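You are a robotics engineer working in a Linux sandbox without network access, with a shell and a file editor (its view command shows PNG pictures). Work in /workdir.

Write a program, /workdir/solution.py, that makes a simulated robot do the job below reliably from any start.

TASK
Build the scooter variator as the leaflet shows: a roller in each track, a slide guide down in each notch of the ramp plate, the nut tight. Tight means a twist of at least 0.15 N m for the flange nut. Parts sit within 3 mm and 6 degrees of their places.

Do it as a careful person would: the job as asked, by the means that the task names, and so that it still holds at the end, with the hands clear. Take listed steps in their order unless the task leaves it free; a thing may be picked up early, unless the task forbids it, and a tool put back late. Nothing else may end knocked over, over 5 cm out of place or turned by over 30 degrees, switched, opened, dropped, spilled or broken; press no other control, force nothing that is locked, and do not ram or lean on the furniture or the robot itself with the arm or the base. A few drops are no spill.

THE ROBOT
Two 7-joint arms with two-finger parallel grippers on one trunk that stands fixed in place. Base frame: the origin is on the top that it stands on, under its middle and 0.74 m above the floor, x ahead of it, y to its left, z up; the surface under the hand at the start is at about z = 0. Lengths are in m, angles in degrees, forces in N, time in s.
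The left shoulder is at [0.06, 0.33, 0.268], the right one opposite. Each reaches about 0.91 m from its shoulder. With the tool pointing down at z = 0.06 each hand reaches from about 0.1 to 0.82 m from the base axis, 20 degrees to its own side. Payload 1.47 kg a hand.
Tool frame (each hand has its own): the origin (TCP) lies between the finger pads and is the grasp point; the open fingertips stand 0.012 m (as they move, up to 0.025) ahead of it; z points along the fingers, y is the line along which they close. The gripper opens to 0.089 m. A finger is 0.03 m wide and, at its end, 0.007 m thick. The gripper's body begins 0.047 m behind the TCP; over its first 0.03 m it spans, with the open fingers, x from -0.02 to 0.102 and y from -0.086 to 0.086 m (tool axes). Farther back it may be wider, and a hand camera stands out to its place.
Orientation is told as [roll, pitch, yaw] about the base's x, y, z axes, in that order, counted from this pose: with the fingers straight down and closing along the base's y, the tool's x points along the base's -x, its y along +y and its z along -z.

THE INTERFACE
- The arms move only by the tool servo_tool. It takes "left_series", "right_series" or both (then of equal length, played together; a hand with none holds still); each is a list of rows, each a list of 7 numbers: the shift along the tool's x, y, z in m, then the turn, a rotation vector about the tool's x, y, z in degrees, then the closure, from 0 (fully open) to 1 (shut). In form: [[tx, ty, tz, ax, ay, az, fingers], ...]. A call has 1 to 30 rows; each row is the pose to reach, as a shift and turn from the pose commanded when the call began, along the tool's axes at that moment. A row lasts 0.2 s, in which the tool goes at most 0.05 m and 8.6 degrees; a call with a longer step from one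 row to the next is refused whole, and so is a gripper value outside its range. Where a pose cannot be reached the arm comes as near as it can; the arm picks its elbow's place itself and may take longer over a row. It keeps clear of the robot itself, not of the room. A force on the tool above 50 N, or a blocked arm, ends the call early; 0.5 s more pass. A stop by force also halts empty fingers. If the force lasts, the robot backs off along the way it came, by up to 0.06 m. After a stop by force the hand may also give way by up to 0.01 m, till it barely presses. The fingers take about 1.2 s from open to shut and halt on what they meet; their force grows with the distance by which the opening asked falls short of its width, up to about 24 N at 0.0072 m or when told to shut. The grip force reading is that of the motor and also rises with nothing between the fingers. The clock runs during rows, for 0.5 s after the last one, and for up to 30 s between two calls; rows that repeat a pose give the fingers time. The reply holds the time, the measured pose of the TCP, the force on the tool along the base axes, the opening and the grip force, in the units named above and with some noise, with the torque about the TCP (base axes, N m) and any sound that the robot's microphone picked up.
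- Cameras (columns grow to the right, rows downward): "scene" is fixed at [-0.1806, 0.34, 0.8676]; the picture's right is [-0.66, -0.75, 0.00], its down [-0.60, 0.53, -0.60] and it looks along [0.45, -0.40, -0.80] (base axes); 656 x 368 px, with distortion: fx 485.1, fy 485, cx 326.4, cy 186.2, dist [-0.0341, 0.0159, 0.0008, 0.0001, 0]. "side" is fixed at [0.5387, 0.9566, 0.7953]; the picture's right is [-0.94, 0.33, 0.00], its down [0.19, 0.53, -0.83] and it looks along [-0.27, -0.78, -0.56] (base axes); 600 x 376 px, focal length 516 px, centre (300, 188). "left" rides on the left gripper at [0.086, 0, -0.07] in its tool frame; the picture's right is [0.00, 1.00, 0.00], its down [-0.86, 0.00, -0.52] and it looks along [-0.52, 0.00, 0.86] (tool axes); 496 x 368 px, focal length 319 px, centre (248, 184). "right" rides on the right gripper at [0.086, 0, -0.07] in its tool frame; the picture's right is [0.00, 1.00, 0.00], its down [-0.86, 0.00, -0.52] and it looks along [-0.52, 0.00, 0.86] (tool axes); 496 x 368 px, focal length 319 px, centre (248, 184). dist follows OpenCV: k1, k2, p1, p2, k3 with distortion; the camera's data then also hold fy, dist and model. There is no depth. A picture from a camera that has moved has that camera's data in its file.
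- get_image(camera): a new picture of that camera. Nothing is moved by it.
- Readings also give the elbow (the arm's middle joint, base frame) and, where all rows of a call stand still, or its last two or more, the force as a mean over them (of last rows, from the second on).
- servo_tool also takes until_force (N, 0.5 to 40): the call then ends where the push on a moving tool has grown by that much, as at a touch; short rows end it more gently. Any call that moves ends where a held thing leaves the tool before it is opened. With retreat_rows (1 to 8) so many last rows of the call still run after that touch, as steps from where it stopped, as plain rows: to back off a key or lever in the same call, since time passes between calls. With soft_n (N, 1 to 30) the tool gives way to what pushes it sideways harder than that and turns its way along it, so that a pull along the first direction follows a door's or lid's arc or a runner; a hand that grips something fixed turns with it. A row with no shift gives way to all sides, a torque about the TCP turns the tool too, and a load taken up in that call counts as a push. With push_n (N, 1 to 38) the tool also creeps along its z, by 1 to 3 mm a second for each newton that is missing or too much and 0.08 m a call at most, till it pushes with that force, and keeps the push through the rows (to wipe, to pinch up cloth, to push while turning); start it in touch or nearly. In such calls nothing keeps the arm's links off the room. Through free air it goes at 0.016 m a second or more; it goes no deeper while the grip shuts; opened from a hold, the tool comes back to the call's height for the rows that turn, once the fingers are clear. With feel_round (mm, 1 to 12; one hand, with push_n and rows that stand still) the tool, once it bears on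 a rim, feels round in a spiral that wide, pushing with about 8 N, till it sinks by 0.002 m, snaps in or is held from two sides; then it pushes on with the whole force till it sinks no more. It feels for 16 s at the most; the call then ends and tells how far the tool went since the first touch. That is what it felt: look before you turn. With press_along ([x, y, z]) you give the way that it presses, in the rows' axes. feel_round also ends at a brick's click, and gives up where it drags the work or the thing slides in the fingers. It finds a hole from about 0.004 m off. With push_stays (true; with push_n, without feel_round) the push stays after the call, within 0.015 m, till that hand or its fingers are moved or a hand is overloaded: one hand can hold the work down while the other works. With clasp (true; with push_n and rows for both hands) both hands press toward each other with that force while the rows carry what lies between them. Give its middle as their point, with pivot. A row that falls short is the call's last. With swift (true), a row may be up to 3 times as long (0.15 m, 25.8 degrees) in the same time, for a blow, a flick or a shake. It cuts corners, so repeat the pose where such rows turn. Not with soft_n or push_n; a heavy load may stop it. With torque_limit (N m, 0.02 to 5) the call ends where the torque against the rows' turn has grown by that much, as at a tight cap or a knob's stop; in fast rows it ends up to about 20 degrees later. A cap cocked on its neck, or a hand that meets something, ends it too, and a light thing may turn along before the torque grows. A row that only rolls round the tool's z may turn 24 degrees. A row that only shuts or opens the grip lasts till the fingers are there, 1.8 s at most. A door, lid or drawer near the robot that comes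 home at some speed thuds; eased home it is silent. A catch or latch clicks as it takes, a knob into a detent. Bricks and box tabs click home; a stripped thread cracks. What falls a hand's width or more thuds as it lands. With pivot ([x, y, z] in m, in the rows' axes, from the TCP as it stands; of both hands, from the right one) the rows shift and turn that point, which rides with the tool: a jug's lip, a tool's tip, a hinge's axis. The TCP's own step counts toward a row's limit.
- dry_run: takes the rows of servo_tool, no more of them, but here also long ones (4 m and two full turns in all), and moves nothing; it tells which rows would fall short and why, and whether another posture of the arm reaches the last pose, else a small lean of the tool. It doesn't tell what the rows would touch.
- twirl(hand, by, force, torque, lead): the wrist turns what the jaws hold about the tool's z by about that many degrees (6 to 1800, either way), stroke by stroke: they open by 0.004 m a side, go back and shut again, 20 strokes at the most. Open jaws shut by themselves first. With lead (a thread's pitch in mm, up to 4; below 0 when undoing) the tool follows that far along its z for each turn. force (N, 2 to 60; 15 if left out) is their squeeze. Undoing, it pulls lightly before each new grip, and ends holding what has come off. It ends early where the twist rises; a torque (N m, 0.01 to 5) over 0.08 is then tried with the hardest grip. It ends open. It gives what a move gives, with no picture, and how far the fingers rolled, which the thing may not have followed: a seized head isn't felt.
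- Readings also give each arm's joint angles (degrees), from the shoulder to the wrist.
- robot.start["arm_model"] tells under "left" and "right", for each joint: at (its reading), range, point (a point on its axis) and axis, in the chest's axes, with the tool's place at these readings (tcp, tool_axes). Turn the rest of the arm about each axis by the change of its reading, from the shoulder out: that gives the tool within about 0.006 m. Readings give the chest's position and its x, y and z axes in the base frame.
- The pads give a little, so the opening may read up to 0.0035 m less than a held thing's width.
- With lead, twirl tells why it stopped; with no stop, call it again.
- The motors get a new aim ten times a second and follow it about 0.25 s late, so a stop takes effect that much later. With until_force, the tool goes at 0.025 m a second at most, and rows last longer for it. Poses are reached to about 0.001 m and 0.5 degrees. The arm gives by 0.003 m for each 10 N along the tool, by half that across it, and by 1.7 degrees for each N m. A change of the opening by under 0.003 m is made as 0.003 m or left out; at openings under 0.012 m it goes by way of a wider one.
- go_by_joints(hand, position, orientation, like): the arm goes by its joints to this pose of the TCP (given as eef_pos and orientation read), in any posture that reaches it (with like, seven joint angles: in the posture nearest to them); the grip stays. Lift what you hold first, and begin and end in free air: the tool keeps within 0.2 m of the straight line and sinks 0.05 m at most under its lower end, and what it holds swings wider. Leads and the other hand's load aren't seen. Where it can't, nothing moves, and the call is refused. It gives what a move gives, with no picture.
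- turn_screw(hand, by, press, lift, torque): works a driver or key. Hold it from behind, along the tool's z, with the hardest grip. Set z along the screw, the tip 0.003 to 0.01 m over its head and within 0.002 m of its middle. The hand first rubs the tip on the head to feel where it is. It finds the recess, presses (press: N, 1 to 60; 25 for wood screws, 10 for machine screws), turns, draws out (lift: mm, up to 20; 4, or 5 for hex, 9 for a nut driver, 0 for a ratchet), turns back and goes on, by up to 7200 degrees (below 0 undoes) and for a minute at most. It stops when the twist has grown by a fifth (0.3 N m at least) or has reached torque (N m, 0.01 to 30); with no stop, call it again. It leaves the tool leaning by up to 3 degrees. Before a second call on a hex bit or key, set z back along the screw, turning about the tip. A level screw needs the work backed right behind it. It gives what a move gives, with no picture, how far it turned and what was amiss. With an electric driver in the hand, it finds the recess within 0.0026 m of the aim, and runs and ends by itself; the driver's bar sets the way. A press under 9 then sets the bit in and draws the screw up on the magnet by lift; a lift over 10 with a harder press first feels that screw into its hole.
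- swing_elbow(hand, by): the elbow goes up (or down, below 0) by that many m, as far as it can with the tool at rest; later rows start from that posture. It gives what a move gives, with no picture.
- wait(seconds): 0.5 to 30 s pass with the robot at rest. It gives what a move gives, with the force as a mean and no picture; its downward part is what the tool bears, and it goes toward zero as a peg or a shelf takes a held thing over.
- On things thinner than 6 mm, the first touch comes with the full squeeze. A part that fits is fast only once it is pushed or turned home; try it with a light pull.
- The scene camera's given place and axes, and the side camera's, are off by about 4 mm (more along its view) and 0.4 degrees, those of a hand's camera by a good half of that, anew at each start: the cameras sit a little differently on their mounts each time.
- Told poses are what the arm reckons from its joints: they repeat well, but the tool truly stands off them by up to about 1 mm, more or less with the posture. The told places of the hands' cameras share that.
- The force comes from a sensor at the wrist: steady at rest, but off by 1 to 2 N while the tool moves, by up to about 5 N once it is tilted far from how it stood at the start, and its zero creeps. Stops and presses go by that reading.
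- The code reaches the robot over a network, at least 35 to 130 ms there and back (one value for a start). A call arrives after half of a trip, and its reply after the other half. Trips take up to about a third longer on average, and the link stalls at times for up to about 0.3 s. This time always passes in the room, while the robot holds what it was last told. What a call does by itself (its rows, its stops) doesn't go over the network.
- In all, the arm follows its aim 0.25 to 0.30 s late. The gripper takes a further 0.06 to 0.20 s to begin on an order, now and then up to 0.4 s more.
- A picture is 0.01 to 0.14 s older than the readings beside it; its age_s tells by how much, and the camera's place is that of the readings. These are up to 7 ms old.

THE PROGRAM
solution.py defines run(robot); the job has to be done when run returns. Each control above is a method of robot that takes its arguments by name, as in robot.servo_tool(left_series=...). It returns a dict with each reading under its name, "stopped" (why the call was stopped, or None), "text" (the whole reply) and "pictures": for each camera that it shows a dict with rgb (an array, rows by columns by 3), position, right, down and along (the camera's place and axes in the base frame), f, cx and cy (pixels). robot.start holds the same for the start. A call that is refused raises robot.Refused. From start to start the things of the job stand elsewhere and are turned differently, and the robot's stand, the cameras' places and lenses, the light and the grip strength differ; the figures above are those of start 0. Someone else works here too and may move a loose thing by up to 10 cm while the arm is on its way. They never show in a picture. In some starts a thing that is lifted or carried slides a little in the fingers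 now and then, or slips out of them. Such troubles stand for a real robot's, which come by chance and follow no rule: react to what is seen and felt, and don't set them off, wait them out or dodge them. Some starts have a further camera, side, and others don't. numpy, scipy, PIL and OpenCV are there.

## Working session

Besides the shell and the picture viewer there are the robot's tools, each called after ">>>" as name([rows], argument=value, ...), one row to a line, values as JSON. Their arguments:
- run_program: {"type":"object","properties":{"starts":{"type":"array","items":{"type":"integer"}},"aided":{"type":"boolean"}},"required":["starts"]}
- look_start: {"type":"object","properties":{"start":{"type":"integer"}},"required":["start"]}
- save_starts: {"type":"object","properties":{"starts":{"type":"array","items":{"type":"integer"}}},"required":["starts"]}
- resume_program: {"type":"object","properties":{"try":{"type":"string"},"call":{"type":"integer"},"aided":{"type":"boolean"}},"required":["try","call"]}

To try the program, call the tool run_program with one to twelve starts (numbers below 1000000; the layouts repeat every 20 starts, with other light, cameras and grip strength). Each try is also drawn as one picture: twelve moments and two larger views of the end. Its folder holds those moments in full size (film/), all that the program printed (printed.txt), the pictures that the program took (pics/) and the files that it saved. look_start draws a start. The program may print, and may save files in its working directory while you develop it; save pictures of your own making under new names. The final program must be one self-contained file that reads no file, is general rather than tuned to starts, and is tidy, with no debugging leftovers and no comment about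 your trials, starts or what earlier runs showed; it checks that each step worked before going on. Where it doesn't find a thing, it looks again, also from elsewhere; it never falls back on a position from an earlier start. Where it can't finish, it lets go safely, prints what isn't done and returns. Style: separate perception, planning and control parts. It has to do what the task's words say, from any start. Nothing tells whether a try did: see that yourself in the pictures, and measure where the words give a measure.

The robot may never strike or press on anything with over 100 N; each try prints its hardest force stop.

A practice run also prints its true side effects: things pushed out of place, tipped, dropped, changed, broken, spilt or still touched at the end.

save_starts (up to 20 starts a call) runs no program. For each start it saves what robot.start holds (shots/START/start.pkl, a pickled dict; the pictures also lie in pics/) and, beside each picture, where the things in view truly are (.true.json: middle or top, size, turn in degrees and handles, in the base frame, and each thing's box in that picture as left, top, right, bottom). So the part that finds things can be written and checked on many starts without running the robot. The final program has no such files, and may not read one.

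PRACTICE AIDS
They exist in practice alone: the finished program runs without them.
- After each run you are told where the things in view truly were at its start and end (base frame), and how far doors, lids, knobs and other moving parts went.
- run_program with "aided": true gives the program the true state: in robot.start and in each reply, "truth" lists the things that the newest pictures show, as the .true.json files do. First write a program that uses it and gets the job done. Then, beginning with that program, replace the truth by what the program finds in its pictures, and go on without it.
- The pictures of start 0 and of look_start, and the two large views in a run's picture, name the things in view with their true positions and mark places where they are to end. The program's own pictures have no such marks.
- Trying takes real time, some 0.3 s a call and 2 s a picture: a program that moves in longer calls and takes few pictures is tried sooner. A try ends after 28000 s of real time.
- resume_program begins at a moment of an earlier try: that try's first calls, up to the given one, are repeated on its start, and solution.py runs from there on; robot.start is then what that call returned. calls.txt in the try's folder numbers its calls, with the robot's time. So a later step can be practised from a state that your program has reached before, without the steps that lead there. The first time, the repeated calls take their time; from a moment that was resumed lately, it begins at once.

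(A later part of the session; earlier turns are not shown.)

```bash
cd /workdir && python3 dev/rep.py 031; grep -n "seated ramp\|held ramp\|grip ramp\|stray ramp\|locate ramp\|PRINT\|seated slide\|held slide" runs/031_start19/log.txt | cut -c1-120
```

```text
031_start0 cal 0.5 0.61 0.6 | loc sle0.53 rol0.55 pla0.23 gui0.23 nut0.21 | held sle1:0.50/0.3 rol6:0.30/1.6 pla1:0.64/0.7 gui3:0.45/0.4 nut1:0.48/0.4 | seat sle0.18/1.0 rol0.44/1.2 pla0.07/2.8 gui0.08/2.3 nut0.05/3.0 | flips 1 F 10
     376:stopped (left hand): the held thing left the tool; the commanded pose  536:the slide guide isn't where it was seen. 660:the flange nut isn't where it was seen. 715:the flange nut slipped out of the fingers.
031_start12 cal 0.48 0.61 0.52 | loc sle0.47 rol0.59 pla0.24 gui0.33 nut0.64 | held sle1:0.39/0.4 rol6:0.57/1.0 pla2:0.31/2.1 gui13:0.36/7.6 nut1:0.40/0.6 | seat sle0.17/1.2 rol0.51/1.4 pla0.07/2.2 gui0.07/2.9 nut0.61/0.0 | flips 1 F 10
     357:stopped (left hand): the held thing left the tool; the commanded pose  424:a ramp plate doesn't sit in its place. 493:the fingers missed the ramp plate. 556:the ramp plate isn't where it was seen. 625:the fingers missed the ramp plate. 694:the fingers missed the ramp plate. 765:the fingers missed the ramp plate. 924:the slide guide doesn't go down into its place. 1031:a slide guide doesn't sit in its place. 1104:the fingers missed the slide guide. 1227:the slide guide doesn't go down into its place. 1310:the fingers missed the ramp plate.
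031_start15 cal 0.55 0.58 0.6 | loc sle0.56 rol0.55 pla0.78 gui0.60 nut0.73 | held sle1:0.62/0.4 rol6:0.40/0.9 pla1:0.76/0.5 gui3:0.56/1.0 nut1:0.77/0.3 | seat sle0.19/1.0 rol0.45/0.9 pla0.58/0.6 gui0.51/0.7 nut0.63/0.5 | flips 1 F 8
031_start16 cal 0.52 0.6 0.59 | loc sle0.64 rol0.61 pla0.32 gui0.64 nut0.71 | held sle1:0.52/0.9 rol6:0.61/1.4 pla1:0.76/0.5 gui3:0.60/0.4 nut1:0.63/0.4 | seat sle0.18/0.5 rol0.49/1.1 pla0.09/2.7 gui0.57/1.2 nut0.64/0.1 | flips 1 F 8
     341:the ramp plate isn't where it was seen.
031_start17 cal 0.56 0.57 0.58 | loc sle0.50 rol0.49 pla0.70 gui0.63 nut0.71 | held sle1:0.63/0.1 rol6:0.52/1.9 pla1:0.66/0.6 gui3:0.42/0.4 nut1:0.64/0.1 | seat sle0.20/0.6 rol0.36/1.1 pla0.51/0.6 gui0.68/0.6 nut0.66/0.4 | flips 2 F 12
031_start19 cal 0.45 0.6 0.59 | loc sle0.56 rol0.54 pla0.32 gui0.55 nut0.51 | held sle1:0.63/0.3 rol6:0.49/0.7 pla2:0.39/2.1 gui6:0.41/0.6 nut1:0.61/0.3 | seat sle0.18/0.7 rol0.41/1.2 pla0.40/0.7 gui0.08/1.9 nut0.66/0.3 | flips 1 F 11
     459:the slide guide doesn't go down into its place. 517:the fingers missed the ramp plate.
346:   # locate ramp plate [243.0, -409.5, 7.0] [0.0, 0.0, 12.8] 0.73
360:   # locate ramp plate [242.7, -409.9, 7.8] [-0.1, -0.2, 12.7] 0.75
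368:   # grip ramp plate [-0.1  0.  22.4] d[0.1, -0.3, 0.0] r[0.0, 0.0, -0.0] 0.72
387:   # held ramp plate [ 0.1 -0.3 22.4] d[-1.4, 0.1, -0.4] r[0.0, -1.4, -0.9] 0.42
399:   # seated ramp plate d[-0.0, 0.2, 0.3] r[0.0, 0.1, 1.3] 0.4
427:   # held slide guide [ 0.1  0.2 26.9] d[-0.0, -0.3, 0.4] r[0.0, 0.0, 0.0] 0.6
436:   # held slide guide [ 0.1 -0.1 27.3] d[0.0, 0.1, -0.4] r[-0.0, -0.0, -0.0] 0.58
449:   # held slide guide [ 0.1  0.1 26.9] d[-0.0, -0.2, -0.6] r[-0.0, -0.0, 0.0] 0.41
459:   # PRINT Setback: the slide guide doesn't go down into its place.
494:   # seated slide guide d[0.0, 1.9, 0.3] r[0.1, 0.3, -0.7] 0.09
495:   # seated slide guide d[-1.0, -1.5, -0.7] r[-0.9, 0.5, 0.1] 0.1
496:   # seated slide guide d[-0.0, -1.7, -0.1] r[0.7, 0.2, 3.2] 0.08
497:   # seated ramp plate d[-0.2, 0.4, 0.2] r[0.2, 0.3, -2.2] 0.54
499:   # stray ramp plate [301.9, -109.7, 66.0] [0.0, 0.0, 57.3] 0.4
503:   # locate ramp plate [303.1, -107.4, 66.0] [0.0, 0.0, 54.6] 0.34
509:   # locate ramp plate [303.4, -107.0, 66.0] [0.0, 0.0, 114.1] 0.32
517:   # PRINT Setback: the fingers missed the ramp plate.
568:   # seated ramp plate d[-0.3, 0.6, 0.2] r[0.2, 0.3, -2.1] 0.55
570:   # stray ramp plate [302.3, -108.8, 66.0] [0.0, 0.0, 56.5] 0.42
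574:   # locate ramp plate [303.3, -112.5, 66.0] [0.0, 0.0, 57.6] 0.34
582:   # locate ramp plate [304.7, -109.6, 58.5] [0.6, 1.2, 57.3] 0.42
590:   # grip ramp plate [ 0.2 -0.  22.5] d[0.2, -0.2, -0.0] r[-0.0, -0.0, -0.1] 0.47
599:   # held ramp plate [ 0.5 -0.2 22.5] d[-1.6, 0.1, 1.4] r[0.0, 1.4, -1.1] 0.39
611:   # seated ramp plate d[0.5, 0.4, 0.1] r[0.4, 0.3, -1.4] 0.5
638:   # held slide guide [-0.2 -0.2 27.3] d[-0.0, 0.2, -0.1] r[0.0, -0.0, -0.0] 0.59
655:   # seated slide guide d[0.2, -0.2, 0.7] r[0.6, -0.3, -0.4] 0.5
683:   # held slide guide [-0.   0.2 27. ] d[-0.0, 0.1, -0.2] r[0.0, -0.0, -0.0] 0.51
699:   # seated slide guide d[-0.2, 0.4, 0.8] r[0.5, -0.0, -0.5] 0.45
727:   # held slide guide [ 0.2 -0.  27.3] d[0.0, 0.0, -0.4] r[0.0, -0.0, -0.0] 0.77
747:   # seated slide guide d[0.1, -0.2, 0.6] r[0.2, -0.3, 0.2] 0.57
748:   # seated slide guide d[0.2, -0.1, 0.7] r[-0.1, 0.4, -0.7] 0.57
749:   # seated slide guide d[0.2, 0.4, 0.4] r[-0.0, -0.5, -0.9] 0.67
794:   # PRINT The variator is built and its nut is tight.
```

```bash
cd /workdir && grep -n "seated ramp\|held ramp\|grip ramp\|stray ramp\|locate ramp\|PRINT\|seated slide\|held slide" runs/031_start12/log.txt | grep -v "seated slide.* 0.\(0.\|1\|1.\)$" | cut -c1-120
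```

```text
337:   # locate ramp plate [208.7, -209.5, 7.0] [0.0, 0.0, 10.4] 0.79
343:   # locate ramp plate [208.7, -209.2, 7.4] [-0.6, 0.4, 10.5] 0.72
351:   # grip ramp plate [-0.1  0.  22.7] d[0.2, 0.3, 0.0] r[-0.0, -0.0, 0.1] 0.76
357:   # PRINT Setback: stopped (left hand): the held thing left the tool; the commanded pose is now the measured one.
380:   # seated ramp plate d[-0.5, 2.1, 0.2] r[1.3, 1.8, 0.4] 0.07
385:   # locate ramp plate [320.2, -114.5, 7.0] [0.0, 0.0, 41.4] 0.33
391:   # locate ramp plate [318.0, -113.4, 13.3] [6.7, -3.5, 43.6] 0.58
399:   # grip ramp plate [-0.   0.  22.7] d[-0.0, -0.2, -0.0] r[0.0, -0.0, 0.1] 0.53
408:   # held ramp plate [-0.  -0.2 22.7] d[-0.3, 0.1, 0.5] r[-0.0, 0.1, -0.0] 0.6
423:   # seated ramp plate d[0.1, -0.5, -0.1] r[0.3, 0.4, -2.2] 0.4
424:   # PRINT Setback: a ramp plate doesn't sit in its place.
473:   # seated ramp plate d[0.1, -0.6, -0.3] r[-0.1, 0.2, -2.6] 0.54
475:   # stray ramp plate [355.2, -10.4, 56.7] [0.1, 0.2, 57.9] 0.49
479:   # locate ramp plate [353.5, -12.8, 66.0] [0.0, 0.0, 55.0] 0.36
485:   # locate ramp plate [353.1, -12.5, 66.0] [0.0, 0.0, 2.6] 0.31
493:   # PRINT Setback: the fingers missed the ramp plate.
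542:   # seated ramp plate d[-0.0, -0.5, -0.2] r[0.3, 0.4, -2.2] 0.44
544:   # stray ramp plate [355.5, -10.3, 56.8] [0.4, -0.1, 58.1] 0.4
548:   # locate ramp plate [353.8, -7.4, 66.0] [0.0, 0.0, 114.4] 0.29
554:   # locate ramp plate [354.0, -7.0, 66.0] [0.0, 0.0, 106.2] 0.24
556:   # PRINT Setback: the ramp plate isn't where it was seen.
605:   # seated ramp plate d[0.2, -0.6, -0.3] r[0.0, 0.2, -2.6] 0.52
607:   # stray ramp plate [355.3, -10.4, 56.7] [0.2, 0.1, 57.9] 0.48
611:   # locate ramp plate [354.6, -12.5, 66.0] [0.0, 0.0, 55.4] 0.38
617:   # locate ramp plate [355.7, -16.1, 66.0] [0.0, 0.0, 58.0] 0.34
625:   # PRINT Setback: the fingers missed the ramp plate.
674:   # seated ramp plate d[0.1, -0.7, -0.3] r[0.3, 0.4, -2.3] 0.44
676:   # stray ramp plate [355.6, -10.5, 56.8] [0.4, -0.0, 57.9] 0.4
680:   # locate ramp plate [356.5, -9.2, 66.0] [0.0, 0.0, 57.6] 0.26
686:   # locate ramp plate [356.9, -9.3, 66.0] [0.0, 0.0, 57.9] 0.28
694:   # PRINT Setback: the fingers missed the ramp plate.
745:   # seated ramp plate d[0.1, -0.5, -0.2] r[-0.1, 0.2, -2.6] 0.55
747:   # stray ramp plate [355.2, -10.3, 57.1] [-0.1, -0.2, 57.9] 0.46
751:   # locate ramp plate [356.9, -12.7, 66.0] [0.0, 0.0, 51.3] 0.39
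757:   # locate ramp plate [356.7, -12.1, 66.0] [0.0, 0.0, 59.2] 0.35
765:   # PRINT Setback: the fingers missed the ramp plate.
814:   # seated ramp plate d[0.2, -0.4, -0.2] r[0.2, 0.2, -2.2] 0.45
816:   # stray ramp plate [355.6, -10.2, 56.8] [0.2, -0.0, 58.1] 0.4
820:   # locate ramp plate [361.5, -9.6, 66.0] [0.0, 0.0, 62.0] 0.27
826:   # locate ramp plate [356.6, -9.9, 58.9] [0.1, 1.6, 48.7] 0.38
834:   # grip ramp plate [-0.2  0.  23. ] d[-1.1, -0.2, 0.0] r[0.0, 0.0, 0.3] 0.36
843:   # held ramp plate [-1.3 -0.2 23. ] d[-1.0, -0.0, 1.9] r[-0.0, 1.4, 2.1] 0.31
860:   # seated ramp plate d[0.1, 0.4, -0.3] r[0.0, 0.6, 0.3] 0.35
888:   # held slide guide [ 0.4 -0.  26.8] d[-0.0, 0.3, -0.4] r[-0.0, -0.0, -0.0] 0.63
901:   # held slide guide [ 0.4  0.3 26.4] d[-0.0, 0.3, 0.0] r[-0.0, -0.0, -0.0] 0.51
914:   # held slide guide [ 0.4  0.5 26.5] d[-0.0, -0.2, -0.4] r[0.0, -0.0, -0.0] 0.63
924:   # PRINT Setback: the slide guide doesn't go down into its place.
960:   # seated ramp plate d[-0.3, -0.2, 0.0] r[0.4, 0.2, -0.1] 0.38
988:   # held slide guide [ 0.2 -0.3 27.6] d[-0.0, 0.3, -0.1] r[0.0, 0.0, 0.0] 0.44
1001:   # held slide guide [ 0.2  0.  27.5] d[-0.0, 0.2, -0.3] r[0.0, 0.0, -0.0] 0.4
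1014:   # held slide guide [ 0.2  0.2 27.1] d[-0.1, -0.2, 7.6] r[0.0, -0.0, -0.0] 0.36
1031:   # PRINT Setback: a slide guide doesn't sit in its place.
1080:   # seated slide guide d[-1.0, 2.3, 0.9] r[-0.4, -0.2, 3.2] 0.25
1083:   # seated ramp plate d[-0.2, -0.1, -0.4] r[-0.0, 0.3, 1.1] 0.45
1104:   # PRINT Setback: the fingers missed the slide guide.
1156:   # seated ramp plate d[-0.4, -0.0, -0.0] r[0.2, 0.3, 0.3] 0.39
1193:   # held slide guide [-0.2  0.2 27.1] d[-0.0, -0.2, 0.3] r[-0.0, 0.0, 0.0] 0.64
1204:   # held slide guide [-0.2 -0.  27.4] d[0.0, -0.0, -0.3] r[0.0, -0.0, 0.0] 0.52
1217:   # held slide guide [-0.2 -0.1 27.1] d[0.0, 0.2, -1.3] r[-0.0, -0.0, -0.0] 0.47
1227:   # PRINT Setback: the slide guide doesn't go down into its place.
1290:   # seated ramp plate d[-0.1, -0.4, -0.2] r[-0.0, 0.3, 1.9] 0.48
1292:   # stray ramp plate [354.9, -10.2, 56.8] [0.2, 0.1, 64.0] 0.49
1296:   # locate ramp plate [353.3, -12.9, 66.0] [0.0, 0.0, 0.6] 0.36
1302:   # locate ramp plate [351.6, -15.4, 66.0] [0.0, 0.0, 63.7] 0.32
1310:   # PRINT Setback: the fingers missed the ramp plate.
1359:   # seated ramp plate d[-0.4, -0.4, -0.2] r[0.3, 0.3, 0.4] 0.38
1390:   # held slide guide [ 0.2  0.1 26.5] d[-0.0, 0.2, 0.0] r[-0.0, -0.0, 0.0] 0.53
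1399:   # held slide guide [ 0.2  0.3 26.5] d[-0.0, -0.0, -0.4] r[0.0, 0.0, 0.0] 0.47
1416:   # seated slide guide d[-0.3, -0.2, -0.0] r[-0.2, -0.5, -0.7] 0.6
1444:   # held slide guide [ 0.2 -0.3 27. ] d[0.0, 0.3, -0.4] r[-0.0, 0.0, 0.0] 0.67
1460:   # seated slide guide d[0.2, -0.5, -0.2] r[0.4, -0.3, 0.2] 0.61
1495:   # held slide guide [-0.2  0.1 26.7] d[-0.0, -0.1, 0.1] r[-0.0, -0.0, 0.0] 0.58
1521:   # seated slide guide d[-0.3, -0.3, 0.1] r[0.1, -0.2, -0.2] 0.5
1522:   # seated slide guide d[0.0, -0.1, -0.0] r[1.3, 0.9, -0.4] 0.51
1523:   # seated slide guide d[-0.1, 0.3, -0.1] r[0.3, -0.3, 0.5] 0.62
1567:   # PRINT The variator is built and its nut is tight.
```

```bash
cd /workdir && wc -l dev/src/* && cat dev/src/8_job*
```

```text
  196 dev/src/1_base.py
  100 dev/src/2_models.py
  186 dev/src/3_fit.py
  234 dev/src/4_find.py
  155 dev/src/5_bench.py
  362 dev/src/6_plan.py
  162 dev/src/7_arm.py
  328 dev/src/8_job.py
 1723 total


@dataclass
class WayIn:
    """How a part goes down into its seat."""
    entry: float   # height of its underside as it starts
    lowest: float  # height of the fingertips at the end
    force: float   # that ends the way down before
    slack: float   # how far over its seat it may be let go


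WAYS_IN = {SLEEVE: WayIn(0.079, 0.046, 6, 0.022), ROLLER: WayIn(0.061, 0.0485, 8, 0.009),
           PLATE: WayIn(0.079, 0.053, 6, 0.0015), GUIDE: WayIn(0.061, 0.0555, 10, 0.004),
           NUT: WayIn(0.079, 0.070, 4, 0.0095)}
NUT_TORQUE, NUT_LEAD = 0.3, 1.25
PATIENCE = 8  # setbacks in a row, with no part built in between

# (x, y, z, yaw) of the left hand as it looks over the table; the right hand mirrors them.
LOOKOUTS = ([(0.33, 0.32, 0.32, 90), (0.28, 0.13, 0.32, 0), (0.33, 0.36, 0.32, -110)],
            [(0.30, 0.42, 0.32, 150), (0.28, 0.10, 0.30, 60), (0.33, 0.10, 0.32, -50), (0.36, 0.30, 0.32, -20),
             (0.24, 0.17, 0.32, -150), (0.26, 0.50, 0.32, 175)])


class Job:
    """The steps of the leaflet."""

    def __init__(self, robot):
        self.arms = [Arm(robot, hand, lambda: self.bench.obstacles()) for hand in ("left", "right")]
        self.arms[0].partner, self.arms[1].partner = self.arms[::-1]
        self.bench = Bench([arm.chain.shoulder for arm in self.arms])
        self.pulley = {}  # as each arm sees it
        self.stock_known, self.setbacks = False, 0
        self.troubles = (Setback, robot.Refused, ValueError, IndexError)  # the last two from pictures that show nothing

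    def run(self):
        while self.bench.next_kind() and self.setbacks < PATIENCE:
            try:
                if self.stock_known:
                    self.build(self.bench.next_kind())
                    self.setbacks = 0
                    for arm in self.arms:
                        arm.shunned.clear()
                else:
                    self.take_stock()
                    self.stock_known = True
            except self.troubles as trouble:
                print(f"Setback: {trouble}.")
                self.stock_known, self.setbacks = False, self.setbacks + 1
                for arm in self.arms:
                    arm.shunned.append(arm.errand)

    def end(self):
        """Lets go, takes the hands clear, and tells what is left to do."""
        for step, arm in itertools.product((self.empty_hand, Arm.let_go, Arm.park), self.arms):
            try:
                step(arm)
            except self.troubles as trouble:
                print(f"Trouble in clearing the {arm.hand} hand: {trouble}.")
        missing = [f"{len(self.bench.open_seats(kind))} x {kind.name}" for kind in KINDS if self.bench.open_seats(kind)]
        print(f"Not done: {', '.join(missing)}." if missing else "The variator is built and its nut is tight.")

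    # ---- looking about ----

    def take_stock(self):
        """Finds out anew where everything is."""
        for arm in self.arms:
            self.empty_hand(arm)
        wide = {arm: self.look_over_table(arm) for arm in self.arms}
        if len(self.pulley) < 2:
            self.calibrate(wide)
            self.bench.map_table(sum(wide.values(), []))
            return
        arm, kind = self.arms[self.setbacks % 2], self.bench.next_kind()
        close = self.look_into_pulley(arm, 4)
        if kind is NUT:
            seen = [view.behind(self.bench.assembly(self.pulley[arm])) for view in close]
            self.bench.started_nut = nut_on_shaft(seen, self.pulley[arm] @ NUT.seats[0])
        self.bench.check_seats(close, self.pulley[arm], GUIDE if kind is NUT else kind)
        if kind is GUIDE and len(self.bench.open_seats(GUIDE)) == len(GUIDE.seats):
            self.bench.check_seats(close, self.pulley[arm], PLATE)
        self.bench.map_table(sum(wide.values(), []))
        self.bench.search_pulley(close, self.pulley[arm], self.bench.next_kind())

    def look_over_table(self, arm):
        """Wide views; after a setback that comes back, from more places."""
        side, views = arm.chain.side, []
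        for x, y, z, yaw in sum(LOOKOUTS[:1 + (self.setbacks > 1)], []):
            lookout = Pose.tool(x, side * y, z, side * yaw)
            if arm.planner.posture([lookout], arm.hand_balls())[0] > 0.005:
                arm.bring(lookout)
                arm.fingers(FULL_OPENING)
                views.append(arm.look())
        return views

    def look_into_pulley(self, arm, count):
        """Close views from so many of the pulley's four sides, beginning with the nearest."""
        centre = self.bench.pulley.p
        facing = azimuth(centre - arm.chain.shoulder) + 180
        turnings, views = [-135, -45, 45, 135], []
        if wrap(arm.aim.yaw - facing) > 0:
            turnings.reverse()
        if count == 2 and abs(wrap(arm.aim.yaw - facing)) < 90:
            turnings = turnings[1:]
        for turning in turnings[:count]:
            arm.bring(Pose.tool(*centre[:2], 0.135, facing + turning))
            views.append(arm.look())
        return views

    def calibrate(self, wide):
        """Finds the pulley in the wide views, then measures it and each camera's seat on its hand from close by."""
        everything = sum(wide.values(), [])
        pulley, score = find_pulley(everything)
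        if score < 0.22:
            raise Setback("the pulley isn't in sight")
        self.bench.pulley = pulley
        self.bench.map_walls(everything)
        for arm in self.arms:
            views = self.look_into_pulley(arm, 4)
            pulley, score, mount = calibrate(views, self.bench.pulley)
            if score < 0.38:
                raise Setback("the pulley doesn't show clearly")
            arm.mount = mount
            self.pulley[arm] = self.bench.pulley = face_ribs(views, pulley)
            for view in wide[arm]:
                view.camera = view.told @ mount

    def seats(self, arm, kind):
        return {i: self.pulley[arm] @ kind.seats[i] for i in self.bench.open_seats(kind)}

    # ---- taking a part ----

    def fetch(self, kind):
        """Gets a part of this kind into a hand, the right way up.  Returns the arm."""
        parts = [part for part in self.bench.loose if part.kind is kind]
        if not parts:
            self.bench.doubted.clear()
            raise Setback(f"no {kind.name} is in sight")
        part = max(parts, key=lambda part: part.score + self.bench.in_pulley(part.pose.p))
        self.bench.loose.remove(part)
        for _ in range(6):
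            part, grasp = self.examine(part)
            if grasp:
                self.take(grasp, part)
                grasp.arm.held = as_seated(grasp.arm.pose, Part(kind, grasp.arm.pose @ grasp.arm.held.pose))
                return grasp.arm
            grasp = plan_turn(self.arms, part, self.bench.obstacles())
            if grasp is None:
                raise Setback(f"no hand can take the {kind.name}")
            self.hover(grasp, part)
            self.take(grasp, part)
            part = self.set_aside(grasp.arm, grasp.turning)
        raise Setback(f"the {kind.name} won't stand the right way up")

    def examine(self, part):
        """Looks at the part from close by.  Returns it as seen, and a grasp with the hand just over it, or None."""
        kind, views, yaws = part.kind, [], []
        hiding = [post(self.bench.pulley.p, 0.056, 0.06)]
        self.bench.doubted.append(part)
        for _ in range(6):
            grasp = plan_grasp(self.arms, part, {arm: self.seats(arm, kind) for arm in self.arms}, hiding)
            if len(views) > 1 and (grasp is None or is_over(grasp)):
                self.bench.doubted.pop()
                return part, grasp
            if grasp and views:
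                arm = grasp.arm
                self.hover(grasp, part)
            else:
                plan = (plan_look([grasp.arm], part, hiding, [grasp.tool.yaw]) if grasp
                        else plan_look(self.arms, part, hiding, yaws))
                if plan is None:
                    raise Setback(f"no hand gets near the {kind.name}")
                arm, tool, joints = plan
                arm.bring(tool, joints)
                arm.fingers(kind.width + 2 * FINGER_PLAY)
            views.append(arm.look(self.bench.assembly(self.pulley[arm])))
            yaws.append(arm.aim.yaw)
            floor = self.bench.floor(kind, part.pose.p)
            seen = settle(views[-1], identify(views[:-1][:1] + views[-1:], kind, part.pose.p, floor), floor)
            if seen.score > 0.25:
                part = seen
            elif len(views) > 1:
                raise Setback(f"the {kind.name} isn't where it was seen")
        raise Setback(f"the {kind.name} doesn't look the same twice")

    def hover(self, grasp, part):
        """Brings the open fingers just over the part."""
        arm = grasp.arm
        arm.bring(carry_pose(grasp.tool, in_hand(grasp.tool, part)), grasp.joints)
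        arm.fingers(grasp.width + 2 * grasp.play)
        if arm.move(over(grasp, part, 0.02), until_force=8):
            raise Setback(f"something is in the way over the {part.kind.name}")

    def straddle(self, grasp, part):
        """From just over the part: brings the open fingers down on both sides of it."""
        arm = grasp.arm
        arm.fingers(grasp.width + 2 * grasp.play)
        arm.move(over(grasp, part, 0.007))
        if arm.move(grasp.tool, until_force=6) and arm.pose.p[2] > grasp.tool.p[2] + 0.003:
            raise Setback(f"the fingers met something by the {part.kind.name}")

    def take(self, grasp, part):
        """From just over the part: grips it and lifts it."""
        arm, tool, kind = grasp.arm, grasp.tool, part.kind
        self.straddle(grasp, part)
        arm.fingers(0)
        least = 0.82 * grasp.width if grasp.to_build else 0.7 * min(grasp.width, kind.width)
        if not least < arm.width < grasp.width + 0.0035:
            arm.fingers(grasp.width + 2 * grasp.play)
            raise Setback(f"the fingers missed the {kind.name}")
        arm.held = in_hand(arm.pose, part)
        arm.held.pose.p[1] = in_hand(tool, part).pose.p[1]
        arm.held = refit_held(arm.look(self.bench.assembly(self.pulley[arm])), arm.held, arm.pose, lifted=False)
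        if arm.move(arm.aim.raised(0.02), until_force=15) and arm.width > 0.005:
            arm.release(0.01)
            raise Setback(f"the {kind.name} is stuck")
        arm.move(carry_pose(arm.aim, arm.held))
        arm.check_hold()

    def set_aside(self, arm, turning=0.0):
        """Lays what the hand holds on a free spot of the table, turned by so much about the closing line."""
        held = arm.held
        plan = plan_set_down(arm, held, arm.aim.R @ turn(turning, "y"), self.bench.free_spots(arm.aim.p))
        if plan is None:
            raise Setback(f"there is no room to put the {held.kind.name} down")
        tool, joints = plan
        arm.bring(carry_pose(tool, held), joints)
        arm.move(tool.raised(0.02))
        arm.move(tool, until_force=4)
        arm.check_hold()
        part = Part(held.kind, arm.pose @ held.pose)
        arm.release(0.01)
        return part

    def empty_hand(self, arm):
        if arm.held and arm.width > 0.005:
            arm.rise(carry_pose(arm.aim, arm.held).p[2])
            self.set_aside(arm)
        arm.held = None

    # ---- building it in ----

    def build(self, kind):
        """Puts one part of this kind in its place, and makes sure of it."""
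        arm, index = (self.reach_started_nut(), 0) if self.bench.started_nut else self.put_in(kind)
        if kind is NUT:
            self.tighten(arm)
        arm.release()
        completes_set = len(kind.seats) > 1 and self.bench.open_seats(kind) == [index]
        views = self.look_into_pulley(arm, 4 if completes_set else 2)
        if not self.bench.check_seats(views, self.pulley[arm], kind, None if completes_set else [index]):
            raise Setback(f"a {kind.name} doesn't sit in its place")

    def put_in(self, kind):
        """Fetches a part and lowers it into a seat.  Returns the arm that holds it there, and the seat's index."""
        arm = self.fetch(kind)
        seating = plan_seat(arm, arm.held, self.seats(arm, kind))
        if seating is None:
            raise Setback(f"the {kind.name} can't be brought to its place")
        self.lower(arm, seating)
        return arm, seating.index

    def reach_started_nut(self):
        """Brings open fingers round the nut on the shaft.  Returns their arm."""
        nut = self.bench.started_nut
        grasp = plan_grasp(self.arms, nut, {arm: self.seats(arm, NUT) for arm in self.arms}, [TABLE])
        if grasp is None:
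            raise Setback("no hand can take the nut on the shaft")
        self.hover(grasp, nut)
        self.straddle(grasp, nut)
        return grasp.arm

    def lower(self, arm, seating):
        """Brings the held part over its seat and down into it."""
        kind, way = arm.held.kind, WAYS_IN[arm.held.kind]
        tool = seating.pose @ arm.held.pose.inverse()
        arm.travel(carry_pose(tool, arm.held, max(CARRY_HEIGHT, way.entry + 0.02)), seating.joints)
        bottom = way.lowest + finger_reach(kind.width)

        def is_down():
            arm.check_hold()
            return (arm.pose @ arm.held.pose).p[2] < seating.pose.p[2] + way.slack

        for spiral in (2, 3, 4):
            arm.move(carry_pose(tool, arm.held, way.entry + 0.008))
            arm.check_hold()
            tool = self.line_up(arm, seating.pose)
            arm.move(carry_pose(tool, arm.held, way.entry), until_force=8)
            arm.true_up(tool)
            stop = arm.move(arm.aim.at_height(bottom), 0.002, way.force)
            if is_down() or not stop:
                return
            arm.feel_round(spiral)
            if is_down():
                arm.rise(bottom)
                return
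        raise Setback(f"the {kind.name} doesn't go down into its place")

    def line_up(self, arm, seat):
        """The tool pose that puts the held part in the seat, by one picture that shows both."""
        view, kind = arm.look(), arm.held.kind
        held = arm.held = refit_held(view, arm.held, arm.pose, lifted=True)
        view = view.behind([(kind.shape, arm.pose @ held.pose)])
        sideways = 0.001 * np.eye(3)[:2]
        built = self.bench.assembly(self.pulley[arm])[1:]
        pulley = refine([view.behind(built)], PULLEY, self.pulley[arm], freedoms(sideways, [0.1 * UP]))[0]
        if kind is GUIDE:
            nominal = pulley @ PLATE.seats[0]
            plate = refine([view.behind([(PULLEY, pulley)])], PLATE.shape, nominal, freedoms(sideways, [2 * UP]))[0]
            pulley = Pose.level(*plate.p[:2], 0, pulley.yaw + np.clip(wrap(plate.yaw - nominal.yaw), -1, 1))
        return pulley @ self.pulley[arm].inverse() @ seat @ held.pose.inverse()

    def tighten(self, arm):
        """Runs the nut down the shaft till the twist has risen to its tightening torque."""
        arm.held = None
        for _ in range(5):
            stop = arm.twirl(1080, NUT_TORQUE, NUT_LEAD)
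            if stop and "torque asked" in stop:
                return
        arm.release()
        raise Setback("the nut doesn't come tight")


def run(robot):
    job = Job(robot)
    try:
        job.run()
    finally:
        job.end()
```

```bash
cd /workdir && cat dev/src/1_base* dev/src/2_models*
```

```text
"""Builds the scooter variator: sleeve, six rollers, ramp plate, three slide guides, flange nut.

Lengths are in m, angles in degrees, forces in N.  The file has four parts:
geometry, perception, planning and control.
"""
import copy
import itertools
from dataclasses import dataclass
from operator import attrgetter, itemgetter

import cv2
import numpy as np
from scipy import ndimage
from scipy.spatial.transform import Rotation

# ======================================================================================
# Geometry
# ======================================================================================

DOWN = np.diag([-1.0, 1.0, -1.0])  # tool axes with the fingers straight down, at yaw 0
UP = np.array([0.0, 0.0, 1.0])
first, second, by_score = itemgetter(0), itemgetter(1), attrgetter("score")


def wrap(angle, period=360.0):
    return (angle + period / 2) % period - period / 2


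def turn(angle, axis="z"):
    return Rotation.from_euler(axis, angle, degrees=True).as_matrix()


def heading(angle):
    return np.array([np.cos(np.radians(angle)), np.sin(np.radians(angle)), 0.0])


def azimuth(vector):
    return float(np.degrees(np.arctan2(vector[1], vector[0])))


def unit(vector):
    return vector / (np.linalg.norm(vector) + 1e-12)


def angle_between(a, b):
    return float(np.degrees(np.arctan2(np.linalg.norm(np.cross(a, b)), a @ b)))


def swing(a, b):
    """The least rotation that takes the direction a to b."""
    return Rotation.from_rotvec(unit(np.cross(a, b)) * angle_between(a, b), degrees=True).as_matrix()


def flat_distance(a, b):
    return float(np.hypot(a[0] - b[0], a[1] - b[1]))


@dataclass
class Pose:
    """Origin p and axes R (as columns) of a frame."""
    p: np.ndarray
    R: np.ndarray

    @staticmethod
    def level(x, y, z, yaw=0.0):
        return Pose(np.array([x, y, z], float), turn(yaw))

    @staticmethod
    def tool(x, y, z, yaw, pitch=0.0):
        """Fingers down; pitch leans the hand about their closing line, with the camera's side up."""
        return Pose(np.array([x, y, z], float), turn(yaw) @ DOWN @ turn(pitch, "y"))

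    def __matmul__(self, other):
        return Pose(self.p + self.R @ other.p, self.R @ other.R)

    def inverse(self):
        return Pose(-self.R.T @ self.p, self.R.T)

    def outward(self, points):
        return points @ self.R.T + self.p

    def inward(self, points):
        return (points - self.p) @ self.R

    def moved(self, twist):
        """Shifted by twist[:3] and turned about its origin by the rotation vector twist[3:]."""
        return Pose(self.p + twist[:3], Rotation.from_rotvec(twist[3:]).as_matrix() @ self.R)

    def raised(self, rise):
        return Pose(self.p + rise * UP, self.R)

    def at_height(self, z):
        return Pose(np.array([self.p[0], self.p[1], z]), self.R)

    @property
    def yaw(self):
        return azimuth(self.R[:, 1]) - 90.0


def ring(radius, corners=32, phase=0.0):
    angles = np.radians(phase + np.arange(corners) * 360.0 / corners)
    return radius * np.c_[np.cos(angles), np.sin(angles)]


def rectangle(x0, x1, y0, y1):
    return np.array([[x0, y0], [x1, y0], [x1, y1], [x0, y1]])


def repeated(outline, angles):
    return [np.asarray(outline) @ turn(angle)[:2, :2].T for angle in angles]


def bounded(planes, top=2.0):
    """A convex obstacle as rows of (outward normal, offset); the last row is its top."""
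    return np.vstack([planes, [0, 0, 1, top]])


def block(outline, top):
    """An upright obstacle; the outline runs anticlockwise."""
    sides = np.roll(outline, -1, 0) - outline
    normals = sides[:, ::-1] * [1, -1] / np.linalg.norm(sides, axis=1, keepdims=True)
    return bounded(np.c_[normals, np.zeros(len(sides)), (normals * outline).sum(1)], top)


def post(centre, radius, top):
    return block(ring(radius * 1.035, 12) + centre[:2], top)


def placed(outline, pose):
    return outline @ turn(pose.yaw)[:2, :2].T + pose.p[:2]


def hull(points):
    return cv2.convexHull(np.asarray(points, np.float32))[:, 0].astype(float)


def distances(obstacles, points):
    """Distance from each point to the nearest of the obstacles; below 0 inside one."""
    planes = np.vstack([obstacle[:-1] for obstacle in obstacles])
    firsts = np.cumsum([0] + [len(obstacle) - 1 for obstacle in obstacles[:-1]])
    beside = np.maximum.reduceat(points @ planes[:, :3].T - planes[:, 3], firsts, axis=-1)
    above = points[..., 2:] - [obstacle[-1, 3] for obstacle in obstacles]
    return np.where((beside > 0) & (above > 0), np.hypot(beside, above), np.maximum(beside, above)).min(-1)


def gap(obstacles, centres, radii):
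    """The least distance between the balls and the obstacles; below 0 where they overlap."""
    return float(np.min(distances(obstacles, centres) - radii))


class Shape:
    """A solid made of upright prisms, each given as (bottom, top, outline, holes...)."""

    def __init__(self, spacing, *prisms):
        self.prisms, points, tangents, flanks = [], [], [], []
        for bottom, top, *outlines in prisms:
            starts = np.vstack(outlines)
            sides = np.vstack([np.roll(o, -1, 0) - o for o in outlines])
            before = np.vstack([o - np.roll(o, 1, 0) for o in outlines])
            self.prisms.append((bottom, top, starts, sides, outlines))
            for start, side, last in zip(starts, sides, before):
                edges = [(np.r_[start, z], np.r_[side, 0.0], np.zeros(4)) for z in (bottom, top)]
                rounded = side @ last > 0.9 * np.linalg.norm(side) * np.linalg.norm(last)
                edges.append((np.r_[start, bottom], UP * (top - bottom), np.r_[last, side] * rounded))
                for origin, edge, flank in edges:
                    length = np.linalg.norm(edge)
                    count = max(1, round(length / spacing))
                    points += [origin + edge * (i + 0.5) / count for i in range(count)]
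                    tangents += [edge / length] * count
                    flanks += [flank] * count
        self.points, self.tangents, self.flanks = map(np.array, (points, tangents, flanks))
        self.radius = np.linalg.norm(self.points, axis=1).max() + spacing

    def edges(self, eye):
        """Edge points with their directions; on round faces only the outline seen from eye."""
        sight, f = self.points - eye, self.flanks
        keep = ((f[:, 0] * sight[:, 1] - f[:, 1] * sight[:, 0])
                * (f[:, 2] * sight[:, 1] - f[:, 3] * sight[:, 0])) <= 0
        return self.points[keep], self.tangents[keep]

    def cast(self, eye, rays):
        """Distance along each unit ray from eye to the solid, inf for a miss."""
        hits = np.full(len(rays), np.inf)
        near = np.flatnonzero(eye @ eye - (rays @ eye) ** 2 < self.radius ** 2)
        dx, dy, dz = rays[near].T[..., None].astype(np.float32) + np.float32(1e-9)
        for bottom, top, starts, sides, _ in self.prisms:
            (ax, ay), (sx, sy) = (starts - eye[:2]).T.astype(np.float32), sides.T.astype(np.float32)
            across = dx * sy - dy * sx + np.float32(1e-15)
            along, where = (ax * sy - ay * sx) / across, (ax * dy - ay * dx) / across
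            crossed = (where >= 0) & (where < 1)
            ends = (bottom - eye[2]) / dz, (top - eye[2]) / dz
            enter, leave = np.maximum(np.minimum(*ends), 0), np.maximum(*ends)
            crossed &= along > enter
            hit = np.where(crossed.sum(1) % 2 == 1, enter[:, 0], np.where(crossed, along, np.inf).min(1))
            hits[near] = np.minimum(hits[near], np.where(hit < leave[:, 0], hit, np.inf))
        return hits


# ---- The things of the job.  Loose parts have their origin at their middle. ------------

LEAFLET_SLOPE, LEAFLET_TOP = 54.0, 0.27
RIBS = (60.0, 180.0, 300.0)
TRACKS = tuple(30.0 + 60.0 * i for i in range(6))


def slotted(back, half_width):
    """Outline of a slide guide, with its slot toward +x."""
    half = [(back, half_width), (0.0065, half_width), (0.0065, 0.0023), (0.0, 0.0023)]
    return np.array(half + [(x, -y) for x, y in reversed(half)])


def notched_disc():
    arc = [0.0485 * heading(a)[:2] for a in np.linspace(7.1, 112.9, 20)]
    return np.vstack(repeated([(0.0366, -0.006), (0.0366, 0.006)] + arc, (0, 120, 240)))


def track_walls():
    arc = [0.0506 * heading(a)[:2] for a in np.linspace(10.0, 50.0, 6)]
    return repeated([(0.0153, 0.0088)] + arc, TRACKS)


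BASE = Shape(0.003, (0.0, 0.008, rectangle(-0.074, 0.074, -0.074, 0.074)))
RIB_SET = Shape(0.001, (0.044, 0.059, *repeated(rectangle(0.043, 0.051, -0.0013, 0.0013), RIBS)))
PULLEY = Shape(0.003,
               (0.0, 0.008, rectangle(-0.074, 0.074, -0.074, 0.074)),
               (0.026, 0.030, ring(0.0624, 64)),
               (0.030, 0.056, ring(0.0538, 64), ring(0.0506, 64)),
               (0.030, 0.044, *track_walls()),
               (0.030, 0.042, ring(0.0175), ring(0.0133)),
               (0.044, 0.059, *repeated(rectangle(0.043, 0.051, -0.0013, 0.0013), RIBS)),
               (0.030, 0.077, ring(0.0055, 16)))


@dataclass(eq=False)
class Kind:
    """A sort of loose part.  Directions are in the part's own frame."""
    name: str
    shape: Shape
    colour: str
    patches: list   # (radius, height) of the patch of that colour that it may show from above
    rests: list     # (axes, least turn that looks the same) for each way to lie; the first is that of its seat
    ups: list       # directions that may point up in its seat
    closings: list  # directions along which the fingers may close to build it in
    width: float    # between the fingers then
    grip: float     # height of the fingertips over its middle then
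    seats: list     # its places, in the pulley's frame

    def underside(self, axes):
        """How far it reaches below its middle with these axes."""
        return -(self.shape.points @ axes[2]).min()


AS_IS, ON_SIDE, UPSIDE_DOWN = np.eye(3), turn(90, "x"), turn(180, "x")
ALL_ROUND = [heading(a) for a in range(0, 360, 15)]

SLEEVE = Kind(
    "sleeve", Shape(0.0015, (-0.0207, 0.0207, ring(0.012), ring(0.0074))),
    colour="dark", patches=[(0.012, 0.041), (0.015, 0.015)], rests=[(AS_IS, 0), (ON_SIDE, 180)],
    ups=[UP, -UP], closings=ALL_ROUND, width=0.024, grip=0.011, seats=[Pose.level(0, 0, 0.029)])
ROLLER = Kind(
    "roller", Shape(0.001, (-0.0073, 0.0073, ring(0.0096)), (-0.0074, 0.0074, ring(0.007))),
    colour="blue", patches=[(0.009, 0.016)], rests=[(ON_SIDE, 180), (AS_IS, 0)],
    ups=ALL_ROUND, closings=[UP, -UP], width=0.015, grip=0.002,
    seats=[Pose(0.028 * heading(a) + 0.040 * UP, turn(a) @ ON_SIDE) for a in TRACKS])
PLATE = Kind(
    "ramp plate", Shape(0.002, (-0.007, -0.004, notched_disc()), (-0.004, 0.007, ring(0.014), ring(0.0073, 24))),
    colour="grey", patches=[(0.046, 0.003)], rests=[(AS_IS, 120)],
    ups=[UP], closings=ALL_ROUND, width=0.028, grip=-0.002, seats=[Pose.level(0, 0, 0.057, RIBS[0])])
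GUIDE = Kind(
    "slide guide", Shape(0.001, (-0.0085, 0.0, slotted(-0.0043, 0.0057)), (0.0, 0.0085, slotted(-0.0065, 0.008))),
    colour="cream", patches=[(0.008, 0.013)],
    rests=[(axes, 360) for axes in (AS_IS, UPSIDE_DOWN, ON_SIDE, ON_SIDE.T, turn(90, "y"), turn(-90, "y"))],
    ups=[UP], closings=ALL_ROUND[6::12], width=0.016, grip=0.002,
    seats=[Pose(0.0418 * heading(a) + 0.053 * UP, turn(a)) for a in RIBS])
NUT = Kind(
    "flange nut", Shape(0.001, (-0.006, -0.004, ring(0.0134), ring(0.006, 24)),
                        (-0.004, 0.006, ring(0.01097, 6, 30.0), ring(0.006, 24))),
    colour="brass", patches=[(0.012, 0.008)], rests=[(AS_IS, 60), (UPSIDE_DOWN, 60), (turn(111, "y"), 360)],
    ups=[UP], closings=ALL_ROUND[::4], width=0.019, grip=-0.0015, seats=[Pose.level(0, 0, 0.070)])
KINDS = (SLEEVE, ROLLER, PLATE, GUIDE, NUT)


def finger_reach(width):
    """How far the fingertips stand ahead of the TCP at this opening."""
    return np.sqrt(0.055 ** 2 - (width / 2 - 0.009) ** 2) - 0.030


def finger_shape(width):
    """What the two fingers hide from the hand's camera, in the tool frame."""
    tip, y = finger_reach(width), width / 2

    def pair(half_length, thickness):
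        return repeated(rectangle(-half_length, half_length, y - 0.0002, y + thickness), (0, 180))

    return Shape(0.01, (tip - 0.07, tip, *pair(0.0165, 0.0078)), (tip - 0.07, tip - 0.007, *pair(0.009, 0.015)),
                 (tip - 0.07, tip - 0.032, *pair(0.018, 0.030)), (tip - 0.07, tip - 0.044, *pair(0.018, 0.060)))
```

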